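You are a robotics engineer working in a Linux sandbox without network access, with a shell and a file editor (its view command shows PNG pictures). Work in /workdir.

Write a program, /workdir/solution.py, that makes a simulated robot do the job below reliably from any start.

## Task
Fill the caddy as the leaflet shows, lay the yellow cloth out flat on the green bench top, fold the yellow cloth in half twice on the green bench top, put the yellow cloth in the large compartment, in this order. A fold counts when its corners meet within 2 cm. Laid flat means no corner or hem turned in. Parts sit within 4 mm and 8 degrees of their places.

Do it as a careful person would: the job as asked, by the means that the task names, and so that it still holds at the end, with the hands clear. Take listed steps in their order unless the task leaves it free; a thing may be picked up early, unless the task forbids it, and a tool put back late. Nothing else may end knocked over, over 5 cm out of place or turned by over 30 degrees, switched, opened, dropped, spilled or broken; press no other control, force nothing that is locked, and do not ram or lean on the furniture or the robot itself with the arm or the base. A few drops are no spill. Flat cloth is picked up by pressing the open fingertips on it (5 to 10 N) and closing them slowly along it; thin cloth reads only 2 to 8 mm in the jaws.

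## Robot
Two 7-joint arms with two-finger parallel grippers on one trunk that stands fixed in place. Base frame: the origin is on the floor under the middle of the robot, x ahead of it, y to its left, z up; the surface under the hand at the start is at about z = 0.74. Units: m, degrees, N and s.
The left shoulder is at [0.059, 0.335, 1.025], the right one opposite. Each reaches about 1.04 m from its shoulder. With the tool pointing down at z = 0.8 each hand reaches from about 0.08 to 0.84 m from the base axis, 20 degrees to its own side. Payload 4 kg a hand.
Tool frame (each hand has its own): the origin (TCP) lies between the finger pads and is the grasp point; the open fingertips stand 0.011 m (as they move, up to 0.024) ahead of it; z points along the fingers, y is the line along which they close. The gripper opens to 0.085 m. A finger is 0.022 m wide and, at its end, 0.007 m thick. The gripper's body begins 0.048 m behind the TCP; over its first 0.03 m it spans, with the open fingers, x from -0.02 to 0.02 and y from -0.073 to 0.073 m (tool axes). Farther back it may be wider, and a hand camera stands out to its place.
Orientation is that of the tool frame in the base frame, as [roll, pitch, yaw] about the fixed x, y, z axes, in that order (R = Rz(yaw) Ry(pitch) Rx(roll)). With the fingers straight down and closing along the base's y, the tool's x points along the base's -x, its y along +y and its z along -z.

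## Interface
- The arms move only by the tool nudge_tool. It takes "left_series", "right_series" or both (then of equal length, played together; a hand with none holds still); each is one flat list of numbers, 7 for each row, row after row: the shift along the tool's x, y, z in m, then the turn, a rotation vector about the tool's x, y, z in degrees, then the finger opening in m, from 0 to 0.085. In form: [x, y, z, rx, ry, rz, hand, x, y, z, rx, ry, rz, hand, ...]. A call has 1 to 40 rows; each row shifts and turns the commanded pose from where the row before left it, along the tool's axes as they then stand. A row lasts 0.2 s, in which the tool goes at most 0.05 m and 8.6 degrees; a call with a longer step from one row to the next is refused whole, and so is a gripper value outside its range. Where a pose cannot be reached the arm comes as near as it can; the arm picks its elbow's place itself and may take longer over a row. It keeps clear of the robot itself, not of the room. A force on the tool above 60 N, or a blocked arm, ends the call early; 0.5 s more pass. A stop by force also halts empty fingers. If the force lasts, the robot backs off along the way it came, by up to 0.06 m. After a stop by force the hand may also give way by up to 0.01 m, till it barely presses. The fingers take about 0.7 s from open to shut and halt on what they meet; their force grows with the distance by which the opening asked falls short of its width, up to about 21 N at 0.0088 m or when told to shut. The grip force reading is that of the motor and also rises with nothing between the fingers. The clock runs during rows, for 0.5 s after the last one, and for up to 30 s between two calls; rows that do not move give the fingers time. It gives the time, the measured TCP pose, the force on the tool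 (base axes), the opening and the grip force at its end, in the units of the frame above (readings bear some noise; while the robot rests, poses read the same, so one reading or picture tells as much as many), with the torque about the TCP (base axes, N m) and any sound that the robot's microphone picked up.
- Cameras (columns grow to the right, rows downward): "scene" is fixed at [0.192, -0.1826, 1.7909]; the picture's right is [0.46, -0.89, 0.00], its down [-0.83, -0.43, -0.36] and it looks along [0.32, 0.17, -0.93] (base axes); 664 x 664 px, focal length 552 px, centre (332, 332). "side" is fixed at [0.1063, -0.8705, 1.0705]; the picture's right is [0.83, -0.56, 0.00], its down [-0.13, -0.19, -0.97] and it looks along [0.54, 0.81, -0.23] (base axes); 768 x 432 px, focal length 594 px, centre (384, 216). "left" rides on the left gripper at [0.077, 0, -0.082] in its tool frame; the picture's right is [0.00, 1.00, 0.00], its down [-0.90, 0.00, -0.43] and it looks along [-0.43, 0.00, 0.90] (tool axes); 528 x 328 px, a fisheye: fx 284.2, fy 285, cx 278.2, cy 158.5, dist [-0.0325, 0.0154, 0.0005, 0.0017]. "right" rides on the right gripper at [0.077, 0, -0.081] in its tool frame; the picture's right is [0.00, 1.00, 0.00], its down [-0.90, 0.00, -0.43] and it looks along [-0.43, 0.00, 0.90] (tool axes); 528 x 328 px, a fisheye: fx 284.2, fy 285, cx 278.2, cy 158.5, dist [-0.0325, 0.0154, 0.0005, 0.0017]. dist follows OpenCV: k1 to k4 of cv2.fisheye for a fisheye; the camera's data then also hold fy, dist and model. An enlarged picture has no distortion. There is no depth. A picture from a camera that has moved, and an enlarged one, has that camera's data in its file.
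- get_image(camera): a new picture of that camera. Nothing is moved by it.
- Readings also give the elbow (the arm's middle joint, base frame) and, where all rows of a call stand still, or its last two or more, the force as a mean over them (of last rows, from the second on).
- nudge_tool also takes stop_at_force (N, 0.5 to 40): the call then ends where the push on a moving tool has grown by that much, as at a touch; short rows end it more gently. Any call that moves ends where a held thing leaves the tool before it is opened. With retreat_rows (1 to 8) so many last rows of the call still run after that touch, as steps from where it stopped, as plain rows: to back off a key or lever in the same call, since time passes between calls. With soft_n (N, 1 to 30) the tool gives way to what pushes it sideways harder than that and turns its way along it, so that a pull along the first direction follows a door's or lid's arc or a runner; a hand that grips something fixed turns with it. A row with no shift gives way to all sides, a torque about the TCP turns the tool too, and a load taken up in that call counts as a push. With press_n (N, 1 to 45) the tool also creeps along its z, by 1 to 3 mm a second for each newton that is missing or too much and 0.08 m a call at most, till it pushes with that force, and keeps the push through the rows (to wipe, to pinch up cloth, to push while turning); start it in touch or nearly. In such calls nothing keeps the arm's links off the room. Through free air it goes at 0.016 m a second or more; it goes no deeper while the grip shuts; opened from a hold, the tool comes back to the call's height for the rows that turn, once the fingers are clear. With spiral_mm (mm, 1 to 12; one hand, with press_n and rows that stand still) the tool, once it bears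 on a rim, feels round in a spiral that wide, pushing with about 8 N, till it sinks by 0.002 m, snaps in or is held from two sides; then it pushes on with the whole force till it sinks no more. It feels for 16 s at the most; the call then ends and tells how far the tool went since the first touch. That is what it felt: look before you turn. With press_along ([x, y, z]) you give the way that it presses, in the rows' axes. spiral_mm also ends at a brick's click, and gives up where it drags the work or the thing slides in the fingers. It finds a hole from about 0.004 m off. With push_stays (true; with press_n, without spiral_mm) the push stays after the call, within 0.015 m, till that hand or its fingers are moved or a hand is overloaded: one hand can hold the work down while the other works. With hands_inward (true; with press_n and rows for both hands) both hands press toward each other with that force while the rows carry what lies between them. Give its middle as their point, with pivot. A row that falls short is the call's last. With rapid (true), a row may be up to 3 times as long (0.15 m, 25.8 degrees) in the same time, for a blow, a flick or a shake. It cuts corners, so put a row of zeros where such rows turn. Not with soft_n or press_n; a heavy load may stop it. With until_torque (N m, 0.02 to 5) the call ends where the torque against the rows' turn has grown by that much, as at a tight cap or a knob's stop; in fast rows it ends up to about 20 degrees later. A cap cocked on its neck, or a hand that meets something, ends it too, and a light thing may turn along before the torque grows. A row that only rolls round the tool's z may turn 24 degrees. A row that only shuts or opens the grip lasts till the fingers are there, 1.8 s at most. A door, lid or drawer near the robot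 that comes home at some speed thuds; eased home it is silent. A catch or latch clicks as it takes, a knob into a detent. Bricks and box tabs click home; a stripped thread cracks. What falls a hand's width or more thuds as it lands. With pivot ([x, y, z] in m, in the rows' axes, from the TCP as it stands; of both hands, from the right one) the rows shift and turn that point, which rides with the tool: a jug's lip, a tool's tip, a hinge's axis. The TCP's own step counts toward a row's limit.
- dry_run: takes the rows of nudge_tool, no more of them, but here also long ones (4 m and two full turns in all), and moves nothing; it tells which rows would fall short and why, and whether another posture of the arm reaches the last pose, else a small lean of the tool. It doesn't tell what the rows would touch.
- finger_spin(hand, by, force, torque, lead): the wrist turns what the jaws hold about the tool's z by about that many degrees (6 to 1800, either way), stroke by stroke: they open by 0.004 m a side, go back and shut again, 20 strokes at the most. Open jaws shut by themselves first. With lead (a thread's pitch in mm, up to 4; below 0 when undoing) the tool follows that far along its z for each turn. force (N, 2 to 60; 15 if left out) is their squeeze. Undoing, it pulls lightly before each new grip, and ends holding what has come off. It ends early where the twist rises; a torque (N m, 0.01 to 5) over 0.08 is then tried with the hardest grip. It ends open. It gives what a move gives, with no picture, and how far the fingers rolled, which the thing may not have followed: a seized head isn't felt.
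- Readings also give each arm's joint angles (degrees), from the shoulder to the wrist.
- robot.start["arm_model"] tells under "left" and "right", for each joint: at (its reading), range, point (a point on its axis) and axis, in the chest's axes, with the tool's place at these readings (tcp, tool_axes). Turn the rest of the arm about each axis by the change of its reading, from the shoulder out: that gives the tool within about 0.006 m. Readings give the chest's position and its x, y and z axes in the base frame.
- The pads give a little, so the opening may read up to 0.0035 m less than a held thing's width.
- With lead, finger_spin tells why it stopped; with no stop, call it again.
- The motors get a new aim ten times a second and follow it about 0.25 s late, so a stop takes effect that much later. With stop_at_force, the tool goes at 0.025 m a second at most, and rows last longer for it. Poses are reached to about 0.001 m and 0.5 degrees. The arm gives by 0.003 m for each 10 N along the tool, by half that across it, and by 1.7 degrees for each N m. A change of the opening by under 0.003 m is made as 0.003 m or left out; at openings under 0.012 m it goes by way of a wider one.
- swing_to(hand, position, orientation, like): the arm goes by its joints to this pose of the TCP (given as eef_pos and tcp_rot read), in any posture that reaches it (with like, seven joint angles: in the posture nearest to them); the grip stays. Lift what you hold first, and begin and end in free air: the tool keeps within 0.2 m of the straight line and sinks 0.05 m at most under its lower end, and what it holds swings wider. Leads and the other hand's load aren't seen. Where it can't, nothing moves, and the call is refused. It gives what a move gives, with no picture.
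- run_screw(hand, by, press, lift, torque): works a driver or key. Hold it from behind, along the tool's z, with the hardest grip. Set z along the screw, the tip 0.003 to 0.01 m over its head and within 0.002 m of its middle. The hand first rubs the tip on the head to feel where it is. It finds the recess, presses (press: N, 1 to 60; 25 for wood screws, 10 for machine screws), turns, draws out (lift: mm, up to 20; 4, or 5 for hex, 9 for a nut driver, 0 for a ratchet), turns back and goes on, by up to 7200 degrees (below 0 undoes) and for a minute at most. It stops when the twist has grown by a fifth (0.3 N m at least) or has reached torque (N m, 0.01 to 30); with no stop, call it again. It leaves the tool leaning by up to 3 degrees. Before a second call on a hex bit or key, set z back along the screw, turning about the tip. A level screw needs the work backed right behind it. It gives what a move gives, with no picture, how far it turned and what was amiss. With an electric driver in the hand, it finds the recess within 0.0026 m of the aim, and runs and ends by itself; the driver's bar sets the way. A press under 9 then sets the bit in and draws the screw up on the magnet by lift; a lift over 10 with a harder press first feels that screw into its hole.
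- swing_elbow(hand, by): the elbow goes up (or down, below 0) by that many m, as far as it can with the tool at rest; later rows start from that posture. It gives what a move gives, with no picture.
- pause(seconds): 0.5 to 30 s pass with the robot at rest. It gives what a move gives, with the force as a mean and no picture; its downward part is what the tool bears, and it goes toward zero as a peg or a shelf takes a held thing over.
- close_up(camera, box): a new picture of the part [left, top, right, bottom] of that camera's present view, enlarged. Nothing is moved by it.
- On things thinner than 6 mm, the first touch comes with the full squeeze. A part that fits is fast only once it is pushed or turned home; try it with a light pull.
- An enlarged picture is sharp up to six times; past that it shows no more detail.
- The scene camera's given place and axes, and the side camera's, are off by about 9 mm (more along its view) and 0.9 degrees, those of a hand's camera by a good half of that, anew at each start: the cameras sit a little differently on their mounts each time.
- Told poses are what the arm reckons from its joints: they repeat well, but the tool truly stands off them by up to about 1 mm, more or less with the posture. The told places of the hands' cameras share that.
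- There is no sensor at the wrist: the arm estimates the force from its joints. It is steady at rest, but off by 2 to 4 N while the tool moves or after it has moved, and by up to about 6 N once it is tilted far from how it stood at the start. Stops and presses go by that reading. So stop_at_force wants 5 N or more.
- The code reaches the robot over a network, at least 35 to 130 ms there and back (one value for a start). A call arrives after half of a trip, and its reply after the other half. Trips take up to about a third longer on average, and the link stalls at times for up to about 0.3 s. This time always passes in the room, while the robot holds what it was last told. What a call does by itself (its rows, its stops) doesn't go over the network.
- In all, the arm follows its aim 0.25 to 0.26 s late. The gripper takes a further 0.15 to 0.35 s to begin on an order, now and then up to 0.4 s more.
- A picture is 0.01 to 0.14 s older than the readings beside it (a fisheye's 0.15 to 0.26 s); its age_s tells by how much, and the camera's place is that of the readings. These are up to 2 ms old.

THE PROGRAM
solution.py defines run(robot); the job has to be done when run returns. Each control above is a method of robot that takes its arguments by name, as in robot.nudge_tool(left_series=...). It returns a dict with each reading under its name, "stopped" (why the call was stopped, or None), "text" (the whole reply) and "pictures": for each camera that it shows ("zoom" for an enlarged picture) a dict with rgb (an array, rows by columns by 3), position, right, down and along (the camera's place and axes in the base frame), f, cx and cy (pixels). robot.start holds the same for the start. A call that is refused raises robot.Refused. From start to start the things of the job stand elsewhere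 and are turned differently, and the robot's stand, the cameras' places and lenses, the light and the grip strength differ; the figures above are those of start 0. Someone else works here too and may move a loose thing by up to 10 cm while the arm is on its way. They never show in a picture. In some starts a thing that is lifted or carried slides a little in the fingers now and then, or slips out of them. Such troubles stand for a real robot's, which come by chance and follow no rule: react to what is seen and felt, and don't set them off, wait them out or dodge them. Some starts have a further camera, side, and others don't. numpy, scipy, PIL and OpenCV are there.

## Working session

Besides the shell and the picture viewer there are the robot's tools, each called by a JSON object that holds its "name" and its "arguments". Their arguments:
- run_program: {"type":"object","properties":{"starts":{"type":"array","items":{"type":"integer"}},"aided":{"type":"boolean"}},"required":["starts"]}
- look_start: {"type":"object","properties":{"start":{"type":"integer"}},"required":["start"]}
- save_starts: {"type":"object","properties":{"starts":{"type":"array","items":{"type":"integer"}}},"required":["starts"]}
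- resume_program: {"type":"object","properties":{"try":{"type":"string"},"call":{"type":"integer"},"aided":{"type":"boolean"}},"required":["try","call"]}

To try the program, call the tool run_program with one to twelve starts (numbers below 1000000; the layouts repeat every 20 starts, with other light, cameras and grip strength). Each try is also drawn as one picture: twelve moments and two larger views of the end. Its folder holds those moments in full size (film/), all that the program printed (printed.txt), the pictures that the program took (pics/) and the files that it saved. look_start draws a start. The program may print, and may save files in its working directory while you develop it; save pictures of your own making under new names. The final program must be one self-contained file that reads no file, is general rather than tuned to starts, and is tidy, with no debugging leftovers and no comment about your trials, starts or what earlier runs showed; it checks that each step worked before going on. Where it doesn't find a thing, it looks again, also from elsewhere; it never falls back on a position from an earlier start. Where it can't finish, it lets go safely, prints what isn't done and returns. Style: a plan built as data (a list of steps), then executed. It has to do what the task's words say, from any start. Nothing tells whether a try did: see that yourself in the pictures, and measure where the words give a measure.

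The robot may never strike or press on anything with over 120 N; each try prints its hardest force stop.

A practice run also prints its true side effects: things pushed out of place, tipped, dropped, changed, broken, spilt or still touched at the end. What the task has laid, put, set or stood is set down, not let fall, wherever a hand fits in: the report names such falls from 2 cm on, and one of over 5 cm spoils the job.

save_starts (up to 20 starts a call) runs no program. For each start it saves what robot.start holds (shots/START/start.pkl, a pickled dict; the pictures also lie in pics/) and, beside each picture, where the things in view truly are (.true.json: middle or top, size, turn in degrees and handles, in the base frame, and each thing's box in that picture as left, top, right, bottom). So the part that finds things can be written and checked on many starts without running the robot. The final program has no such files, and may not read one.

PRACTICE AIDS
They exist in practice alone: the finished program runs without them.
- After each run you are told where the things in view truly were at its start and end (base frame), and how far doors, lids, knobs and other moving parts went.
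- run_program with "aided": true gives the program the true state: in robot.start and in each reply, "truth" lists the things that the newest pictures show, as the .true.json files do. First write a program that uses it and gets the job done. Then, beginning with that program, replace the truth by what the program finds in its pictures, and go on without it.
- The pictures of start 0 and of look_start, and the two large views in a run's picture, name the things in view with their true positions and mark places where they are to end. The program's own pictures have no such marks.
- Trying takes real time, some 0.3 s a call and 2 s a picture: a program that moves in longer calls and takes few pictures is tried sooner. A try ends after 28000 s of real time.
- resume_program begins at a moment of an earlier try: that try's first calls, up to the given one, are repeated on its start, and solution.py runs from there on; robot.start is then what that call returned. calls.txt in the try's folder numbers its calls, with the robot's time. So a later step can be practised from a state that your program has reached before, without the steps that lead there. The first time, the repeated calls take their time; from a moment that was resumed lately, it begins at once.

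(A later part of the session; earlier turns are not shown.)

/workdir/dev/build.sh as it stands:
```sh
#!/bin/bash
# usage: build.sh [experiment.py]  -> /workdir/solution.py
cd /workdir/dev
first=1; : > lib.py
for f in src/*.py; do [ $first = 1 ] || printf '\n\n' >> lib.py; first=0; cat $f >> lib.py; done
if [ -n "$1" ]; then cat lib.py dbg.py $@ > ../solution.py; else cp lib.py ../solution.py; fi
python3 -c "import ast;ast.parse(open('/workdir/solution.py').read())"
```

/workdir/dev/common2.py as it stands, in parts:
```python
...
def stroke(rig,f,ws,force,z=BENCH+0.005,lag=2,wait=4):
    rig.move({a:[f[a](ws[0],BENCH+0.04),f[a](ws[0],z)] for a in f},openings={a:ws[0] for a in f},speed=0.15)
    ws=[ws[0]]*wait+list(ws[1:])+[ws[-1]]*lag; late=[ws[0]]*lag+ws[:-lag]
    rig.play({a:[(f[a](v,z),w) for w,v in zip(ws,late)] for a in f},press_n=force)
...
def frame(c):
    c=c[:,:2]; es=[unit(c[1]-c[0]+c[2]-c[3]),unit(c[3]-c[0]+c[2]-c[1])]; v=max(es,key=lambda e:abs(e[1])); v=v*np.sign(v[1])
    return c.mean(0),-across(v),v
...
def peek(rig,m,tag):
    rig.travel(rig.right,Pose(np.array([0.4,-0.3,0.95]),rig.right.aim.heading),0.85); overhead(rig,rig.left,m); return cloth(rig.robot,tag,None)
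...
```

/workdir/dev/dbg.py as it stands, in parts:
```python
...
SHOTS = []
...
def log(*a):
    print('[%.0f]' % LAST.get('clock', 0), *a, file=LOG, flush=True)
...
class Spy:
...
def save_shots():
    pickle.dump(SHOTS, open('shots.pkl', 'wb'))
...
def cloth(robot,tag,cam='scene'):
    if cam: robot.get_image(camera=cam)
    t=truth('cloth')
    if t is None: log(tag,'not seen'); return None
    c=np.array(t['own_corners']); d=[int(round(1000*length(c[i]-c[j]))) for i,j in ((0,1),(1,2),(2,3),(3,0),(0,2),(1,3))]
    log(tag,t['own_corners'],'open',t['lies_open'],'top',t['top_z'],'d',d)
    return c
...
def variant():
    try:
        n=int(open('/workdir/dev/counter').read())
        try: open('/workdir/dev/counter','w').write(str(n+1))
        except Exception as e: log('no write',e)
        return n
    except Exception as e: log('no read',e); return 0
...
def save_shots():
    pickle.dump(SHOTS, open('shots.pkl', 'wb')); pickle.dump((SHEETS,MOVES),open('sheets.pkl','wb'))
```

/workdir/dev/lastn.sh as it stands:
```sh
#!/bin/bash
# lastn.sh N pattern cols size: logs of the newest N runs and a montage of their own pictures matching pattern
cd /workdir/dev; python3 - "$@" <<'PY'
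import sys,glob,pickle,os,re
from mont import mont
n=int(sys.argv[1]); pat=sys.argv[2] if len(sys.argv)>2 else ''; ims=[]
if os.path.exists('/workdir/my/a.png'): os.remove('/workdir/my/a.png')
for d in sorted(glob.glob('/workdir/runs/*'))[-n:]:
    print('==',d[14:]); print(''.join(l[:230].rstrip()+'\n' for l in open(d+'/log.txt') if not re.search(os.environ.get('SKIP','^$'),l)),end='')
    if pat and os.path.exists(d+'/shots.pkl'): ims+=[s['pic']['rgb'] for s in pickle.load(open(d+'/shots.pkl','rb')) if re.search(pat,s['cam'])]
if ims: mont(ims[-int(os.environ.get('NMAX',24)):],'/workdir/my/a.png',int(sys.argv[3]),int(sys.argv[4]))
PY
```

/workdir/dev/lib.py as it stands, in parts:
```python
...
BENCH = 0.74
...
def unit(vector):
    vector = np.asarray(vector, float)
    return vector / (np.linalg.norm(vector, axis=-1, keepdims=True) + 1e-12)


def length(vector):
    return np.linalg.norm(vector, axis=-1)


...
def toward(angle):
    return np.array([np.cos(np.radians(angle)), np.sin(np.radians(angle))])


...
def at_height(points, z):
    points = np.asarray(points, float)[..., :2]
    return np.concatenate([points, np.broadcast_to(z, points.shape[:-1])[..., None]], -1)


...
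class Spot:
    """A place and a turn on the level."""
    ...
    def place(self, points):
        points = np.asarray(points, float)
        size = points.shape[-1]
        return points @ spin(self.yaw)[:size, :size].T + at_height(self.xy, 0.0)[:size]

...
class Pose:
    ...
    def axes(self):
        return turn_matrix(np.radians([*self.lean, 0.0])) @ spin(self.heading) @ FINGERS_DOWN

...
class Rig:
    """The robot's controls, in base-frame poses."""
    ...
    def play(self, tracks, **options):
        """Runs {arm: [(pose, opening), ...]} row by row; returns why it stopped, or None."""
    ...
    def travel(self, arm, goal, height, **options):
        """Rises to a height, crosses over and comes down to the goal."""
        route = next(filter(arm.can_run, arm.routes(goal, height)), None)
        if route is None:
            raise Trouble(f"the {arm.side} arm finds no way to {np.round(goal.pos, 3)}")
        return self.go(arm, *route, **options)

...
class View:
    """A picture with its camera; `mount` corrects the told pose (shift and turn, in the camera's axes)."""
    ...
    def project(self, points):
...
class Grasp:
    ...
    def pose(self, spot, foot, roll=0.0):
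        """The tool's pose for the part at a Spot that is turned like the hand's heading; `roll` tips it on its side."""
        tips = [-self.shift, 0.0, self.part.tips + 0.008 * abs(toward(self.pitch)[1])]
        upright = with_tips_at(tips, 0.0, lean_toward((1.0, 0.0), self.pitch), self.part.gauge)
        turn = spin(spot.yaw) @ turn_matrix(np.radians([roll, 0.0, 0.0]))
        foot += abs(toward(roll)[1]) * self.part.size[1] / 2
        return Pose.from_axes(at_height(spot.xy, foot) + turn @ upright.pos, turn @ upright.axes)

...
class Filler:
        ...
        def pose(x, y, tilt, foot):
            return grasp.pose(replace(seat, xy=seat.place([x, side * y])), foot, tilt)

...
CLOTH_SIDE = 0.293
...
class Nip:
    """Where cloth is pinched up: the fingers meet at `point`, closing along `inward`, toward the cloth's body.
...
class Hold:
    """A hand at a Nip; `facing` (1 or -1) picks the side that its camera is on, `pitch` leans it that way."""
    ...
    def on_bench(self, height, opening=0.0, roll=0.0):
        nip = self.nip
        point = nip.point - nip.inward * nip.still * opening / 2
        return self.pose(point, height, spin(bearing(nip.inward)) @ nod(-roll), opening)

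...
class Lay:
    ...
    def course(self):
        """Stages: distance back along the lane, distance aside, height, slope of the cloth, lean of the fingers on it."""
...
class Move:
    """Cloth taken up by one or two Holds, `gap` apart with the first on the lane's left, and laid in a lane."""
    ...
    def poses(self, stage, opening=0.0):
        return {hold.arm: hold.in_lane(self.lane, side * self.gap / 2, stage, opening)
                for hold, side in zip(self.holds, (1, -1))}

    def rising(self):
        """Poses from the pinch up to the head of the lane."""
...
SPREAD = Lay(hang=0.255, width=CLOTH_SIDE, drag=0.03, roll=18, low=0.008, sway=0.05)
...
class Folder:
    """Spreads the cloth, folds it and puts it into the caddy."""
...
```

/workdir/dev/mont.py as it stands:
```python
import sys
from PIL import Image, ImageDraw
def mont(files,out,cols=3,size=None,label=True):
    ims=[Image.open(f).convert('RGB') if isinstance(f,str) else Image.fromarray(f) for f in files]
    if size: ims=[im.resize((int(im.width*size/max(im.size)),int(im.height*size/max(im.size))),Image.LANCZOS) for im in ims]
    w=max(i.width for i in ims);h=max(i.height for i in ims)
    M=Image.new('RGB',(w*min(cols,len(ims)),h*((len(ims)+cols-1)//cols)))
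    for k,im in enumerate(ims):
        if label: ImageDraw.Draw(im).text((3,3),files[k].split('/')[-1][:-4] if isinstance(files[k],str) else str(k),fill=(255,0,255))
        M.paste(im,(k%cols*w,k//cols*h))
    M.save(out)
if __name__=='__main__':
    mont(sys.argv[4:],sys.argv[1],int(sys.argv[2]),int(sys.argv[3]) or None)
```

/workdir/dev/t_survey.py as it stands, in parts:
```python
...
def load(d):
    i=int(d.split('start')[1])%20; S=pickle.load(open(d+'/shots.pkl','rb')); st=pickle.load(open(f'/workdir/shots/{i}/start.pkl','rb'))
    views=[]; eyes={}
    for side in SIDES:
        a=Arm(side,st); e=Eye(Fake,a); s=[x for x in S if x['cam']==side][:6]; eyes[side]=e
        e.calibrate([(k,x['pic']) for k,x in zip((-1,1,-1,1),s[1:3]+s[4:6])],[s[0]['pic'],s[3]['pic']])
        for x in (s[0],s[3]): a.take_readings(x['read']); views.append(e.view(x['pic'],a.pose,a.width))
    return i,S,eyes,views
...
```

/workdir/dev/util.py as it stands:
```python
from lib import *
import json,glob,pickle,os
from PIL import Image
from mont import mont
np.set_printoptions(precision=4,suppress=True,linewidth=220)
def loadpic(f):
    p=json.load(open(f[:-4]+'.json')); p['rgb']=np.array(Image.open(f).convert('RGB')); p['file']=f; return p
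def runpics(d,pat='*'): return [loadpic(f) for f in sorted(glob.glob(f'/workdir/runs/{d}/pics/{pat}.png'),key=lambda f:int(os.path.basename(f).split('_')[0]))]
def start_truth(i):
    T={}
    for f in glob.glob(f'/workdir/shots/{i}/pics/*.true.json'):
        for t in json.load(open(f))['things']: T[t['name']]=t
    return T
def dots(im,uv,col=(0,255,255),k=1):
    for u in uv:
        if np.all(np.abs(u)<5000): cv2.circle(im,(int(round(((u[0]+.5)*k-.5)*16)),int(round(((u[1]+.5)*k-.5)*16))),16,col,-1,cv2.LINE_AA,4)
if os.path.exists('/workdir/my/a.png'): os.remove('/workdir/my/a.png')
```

View /workdir/my/a.png

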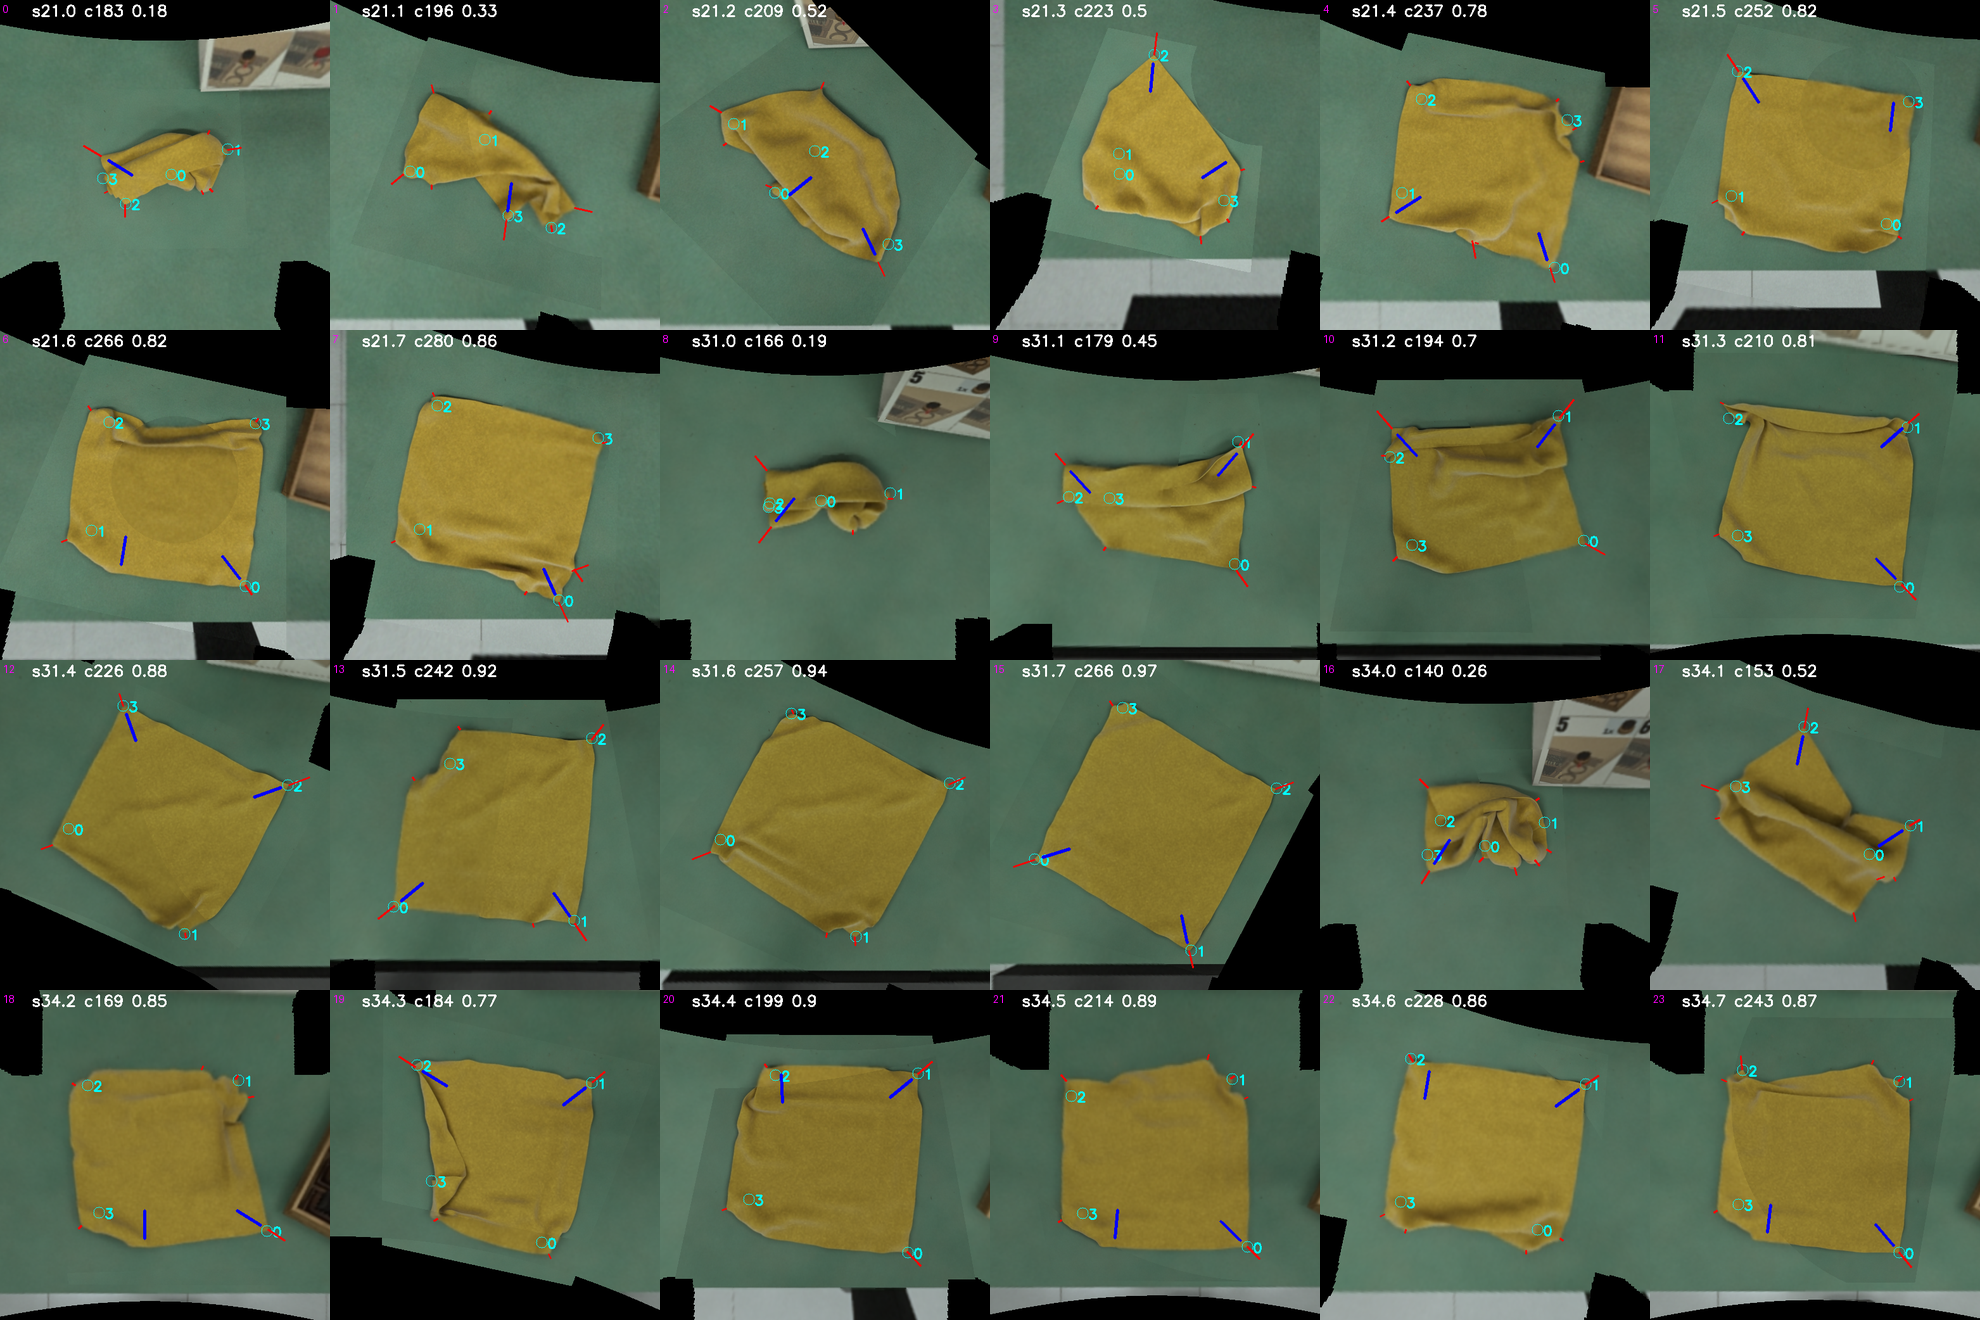

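```bash
cd /workdir/dev; python3 - <<'E'
from util import *
ims=[]
for r,ks in (('047_start34',(2,3,4,5,6)),('047_start21',(4,5,6))):
    S=[s for s in pickle.load(open(f'/workdir/runs/{r}/shots.pkl','rb')) if s['cam']=='scene']
    for k in ks:
        s=S[k]; t=[t for t in s['truth'] if 'cloth' in t['name']]
        if not t: continue
        t=t[0]; c=np.array(t['own_corners']); print(r,k,t['own_corners'],[int(1000*length(c[i]-c[(i+1)%4])) for i in range(4)])
        v=View(s['pic']); u=v.project(np.array(t['centre'])).astype(int); im=np.pad(s['pic']['rgb'],((200,200),(200,200),(0,0)))[u[1]+80:u[1]+320,u[0]+80:u[0]+320]; ims.append(cv2.resize(im,(480,480)))
mont(ims,'/workdir/my/a.png',4,480)
E
```

```text
047_start34 2 [[0.774, 0.198, 1.041], [0.774, 0.184, 0.788], [0.806, 0.384, 0.815], [0.828, 0.365, 1.019]] [253, 204, 206, 176]
047_start34 3 [[0.333, 0.035, 0.773], [0.334, 0.049, 1.001], [0.334, 0.219, 1.007], [0.314, 0.294, 0.814]] [228, 170, 208, 262]
047_start34 4 [[0.293, 0.007, 0.809], [0.298, 0.068, 1.035], [0.315, 0.235, 1.018], [0.314, 0.267, 0.818]] [234, 168, 202, 261]
047_start34 5 [[0.767, 0.169, 1.037], [0.764, 0.164, 0.79], [0.775, 0.376, 0.824], [0.806, 0.378, 1.028]] [247, 214, 206, 212]
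047_start34 6 [[0.296, 0.024, 0.811], [0.301, 0.048, 1.037], [0.299, 0.28, 1.029], [0.301, 0.291, 0.854]] [227, 232, 175, 270]
047_start21 4 [[0.694, 0.047, 1.025], [0.738, 0.277, 1.029], [0.721, 0.302, 0.847], [0.676, 0.061, 0.815]] [234, 184, 247, 211]
047_start21 5 [[0.231, 0.041, 0.832], [0.293, 0.306, 0.789], [0.274, 0.311, 1.024], [0.243, 0.084, 1.042]] [275, 235, 229, 214]
047_start21 6 [[0.687, 0.282, 1.027], [0.733, 0.459, 0.997], [0.748, 0.491, 0.832], [0.713, 0.24, 0.814]] [185, 168, 254, 218]
```

View /workdir/my/a.png

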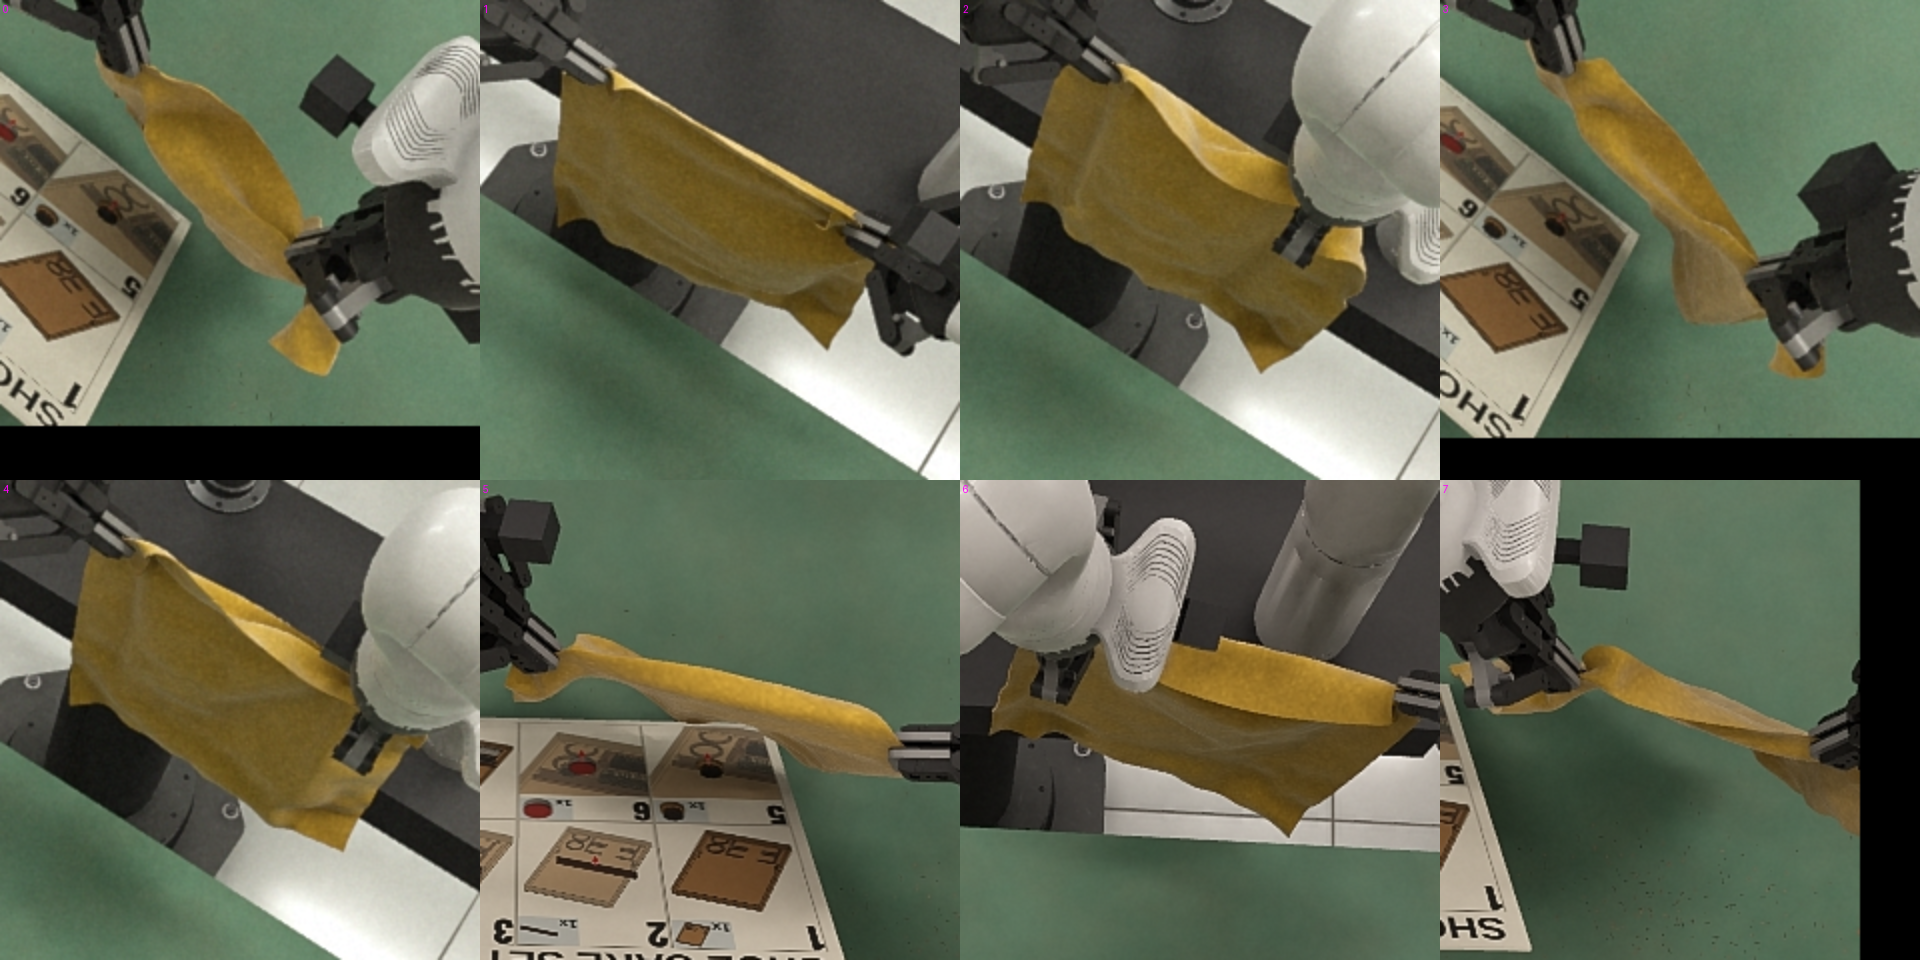

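```bash
cd /workdir/dev
cat > e15.py <<'E'
def side(robot,p,r=0.07):
    v=View(SIDE[0]); u=v.project(p); k=r*v.focal[0]/length(p-v.origin)
    robot.close_up(camera='side',box=[float(x) for x in (u[0]-k,u[1]-k*0.8,u[0]+k,u[1]+k*0.4)])
SIDE=[]
def run(robot):
  robot=Spy(robot); rig=Rig(robot); L,R=rig.left,rig.right; k=variant(); log('variant',k)
  try:
    SIDE.append(robot.get_image(camera='side')['pictures']['side']); del SHOTS[:]
    c=cloth(robot,'start',None); m,u,v=frame(c)
    depth,flip,slant=((0.034,0,45),(0.034,180,45),(0.046,0,52))[k]
    F=Folder.__new__(Folder); F.rig=rig
    ins=[unit(u-v),unit(u+v)]
    nips=[Nip(t[:2]+d*depth,d,s,flip=0) for t,d,s in zip((c[0],c[3]),ins,(-slant,slant))]
    holds=(Hold(L,nips[0],1,0),Hold(R,nips[1],-1,0)); gap=CLOTH_SIDE-depth*1.414+0.002
    for h in holds: rig.travel(h.arm,h.on_bench(0.06,0.044),0.88,opening=0.044)
    F.stroke(holds,np.linspace(0.044,0,8),8); log([h.arm.width for h in holds]); side(robot,at_height(nips[1].point,BENCH+0.01))
    lay=replace(SPREAD,hang=0.275); move=Move(holds,gap,lay,Spot(np.array([0.43,0.14]),0.0))
    F.run(*move.rising(),speed=0.15,still=2)
    if flip:
        # the other face up: trail toward the robot
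        holds=tuple(replace(h,facing=-h.facing,nip=replace(h.nip,slant=-h.nip.slant)) for h in holds[::-1])
        move=Move(holds,gap,lay,Spot(np.array([0.66,0.14]),180.0))
        F.run(move.poses((0,0,0.3,90,90)),move.poses(lay.course[0]),speed=0.15)
    robot.close_up(camera='side',box=[140,0,400,260])
    def look(tag): side(robot,R.pose.pos+0.024*R.pose.axes[:,2]); cloth(robot,tag,None)
    F.run(*map(move.poses,[lay.course[1],(0.04,0,0.035,0,35),(0.02,0.035,0.035,0,35),(0.0,-0.035,0.035,0,35),(-0.012,0,0.035,0,35)]),speed=0.1,still=1); look('dragged')
    roll=35 if flip else 0
    F.run(move.poses((0,0,0.008 if flip else 0.004,0,roll)),speed=0.06,still=1); look('down')
    keys=[move.poses((0,0,(0.008 if flip else 0.004)+0.35*now*bool(flip),0,roll),now) for now in (0,0,0.008,0.016,0.024)]
    rig.play({arm:[(p[arm],o) for p,o in zip(keys,(0.008,0.016,0.024,0.024,0.024))] for arm in keys[0]}); look('open')
    F.run(move.poses((-0.03*bool(flip),0,0.05,0,roll),0.024),speed=0.1)
    p=move.lane.place([0,-gap/2*(1 if not flip else -1)]); side(robot,at_height(p,BENCH+0.01)); cloth(robot,'off',None)
    hs=[]
    for h,s in zip(move.holds,(1,-1)):
        d=toward(move.lane.yaw-45*s); hs.append(replace(h,nip=Nip(move.lane.place([0,s*gap/2])+d*(0.068-depth),d,span=0.08)))
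    F.run({h.arm:h.on_bench(0.04) for h in hs},openings={L:0,R:0},still=2)
    F.stroke(hs,np.linspace(0,0.084,11),6,roll=-2); side(robot,at_height(p,BENCH+0.01))
    F.run({h.arm:h.on_bench(0.06,0.08) for h in hs}); side(robot,at_height(p,BENCH+0.01))
    peek(rig,np.array([0.55,0.14]),'end')
  except Trouble as e: log(e)
  finally: save_shots()
E
./build.sh common2.py e15.py; echo 0 > counter
```

```text
(no output)
```

{"name": "resume_program", "arguments": {"try": "041_start0", "call": 112, "aided": true}}

```text
start 0: the program ran to its end; ended at 247 s after 8 calls; force stops 0; side effects: caddy brush black on the floor; caddy dauber on the floor; caddy tin on the floor; polish cloth is still touched; picture: runs/048_start0/film.png
truly, at the start (base frame, m): wooden caddy middle [0.602, -0.34, 0.755], turned 97.0 degrees; divider middle [0.385, 0.171, 0.758], turned -89.0 degrees; cream shoe brush middle [0.63, -0.097, 0.759], turned 122.0 degrees; black shoe brush middle [0.472, 0.231, 0.759], turned -76.0 degrees; round dauber middle [0.569, 0.365, 0.758], turned 64.0 degrees; red wax tin middle [0.533, 0.113, 0.752], turned -120.0 degrees; yellow cloth middle [0.663, 0.229, 0.763], its own corners [[0.652, 0.242, 0.741], [0.665, 0.139, 0.741], [0.658, 0.328, 0.757], [0.635, 0.34, 0.741]], 21% lying open; green bench top top [0.68, -0.1, 0.74], turned -90.0 degrees; large compartment top [0.544, -0.348, 0.746], turned 97.0 degrees
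truly, at the end (base frame, m): wooden caddy middle [0.602, -0.34, 0.755], turned 97.0 degrees; divider middle [0.375, 0.355, 0.744], turned -98.0 degrees; cream shoe brush middle [0.631, -0.097, 0.759], turned 121.0 degrees; round dauber middle [0.271, 0.933, 0.017], turned 158.0 degrees; red wax tin middle [0.287, 0.566, 0.012], turned -48.0 degrees; yellow cloth middle [0.765, 0.137, 0.901], its own corners [[0.766, 0.262, 1.028], [0.738, 0.263, 0.765], [0.789, -0.008, 0.759], [0.762, 0.011, 1.036]], 12% lying open; green bench top top [0.68, -0.1, 0.74], turned -90.0 degrees; large compartment top [0.544, -0.348, 0.746], turned 97.0 degrees; shoe care set leaflet middle [0.909, -0.103, 0.873], turned -89.0 degrees
```

{"name": "resume_program", "arguments": {"try": "041_start0", "call": 112, "aided": true}}

```text
start 0: the program ran to its end; ended at 252 s after 9 calls; force stops 0; side effects: caddy brush black on the floor; caddy dauber on the floor; caddy tin on the floor; polish cloth is still touched; picture: runs/049_start0/film.png
truly, at the start (base frame, m): wooden caddy middle [0.602, -0.34, 0.755], turned 97.0 degrees; divider middle [0.385, 0.171, 0.758], turned -89.0 degrees; cream shoe brush middle [0.63, -0.097, 0.759], turned 122.0 degrees; black shoe brush middle [0.472, 0.231, 0.759], turned -76.0 degrees; round dauber middle [0.569, 0.365, 0.758], turned 64.0 degrees; red wax tin middle [0.533, 0.113, 0.752], turned -120.0 degrees; yellow cloth middle [0.663, 0.229, 0.763], its own corners [[0.652, 0.242, 0.741], [0.665, 0.139, 0.741], [0.658, 0.328, 0.757], [0.635, 0.34, 0.741]], 21% lying open; green bench top top [0.68, -0.1, 0.74], turned -90.0 degrees; large compartment top [0.544, -0.348, 0.746], turned 97.0 degrees
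truly, at the end (base frame, m): wooden caddy middle [0.602, -0.34, 0.755], turned 97.0 degrees; divider middle [0.375, 0.355, 0.744], turned -98.0 degrees; cream shoe brush middle [0.631, -0.097, 0.759], turned 121.0 degrees; round dauber middle [0.271, 0.933, 0.017], turned 158.0 degrees; red wax tin middle [0.287, 0.566, 0.012], turned -48.0 degrees; yellow cloth middle [0.323, 0.137, 0.902], its own corners [[0.325, 0.26, 1.032], [0.295, 0.264, 0.767], [0.331, -0.009, 0.756], [0.329, 0.011, 1.039]], 14% lying open; green bench top top [0.68, -0.1, 0.74], turned -90.0 degrees; large compartment top [0.544, -0.348, 0.746], turned 97.0 degrees
```

```bash
cd /workdir/dev; ./lastn.sh 2 . 5 390
```

```text
== 048_start0
[230] variant 0
[230] start [[0.402, 0.241, 0.741], [0.693, 0.261, 0.741], [0.714, -0.031, 0.744], [0.424, -0.047, 0.75]] open 0.99 top 0.75 d [292, 293, 291, 289, 414, 409]
[242] [0.0019, 0.0024]
[247] the left arm cannot reach [0.42  0.238 0.794]
== 049_start0
[230] variant 1
[230] start [[0.402, 0.241, 0.741], [0.693, 0.261, 0.741], [0.714, -0.031, 0.744], [0.424, -0.047, 0.75]] open 0.99 top 0.75 d [292, 293, 291, 289, 414, 409]
[242] [0.0019, 0.0024]
[252] the right arm cannot reach [ 0.65  -0.028  0.794]
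```

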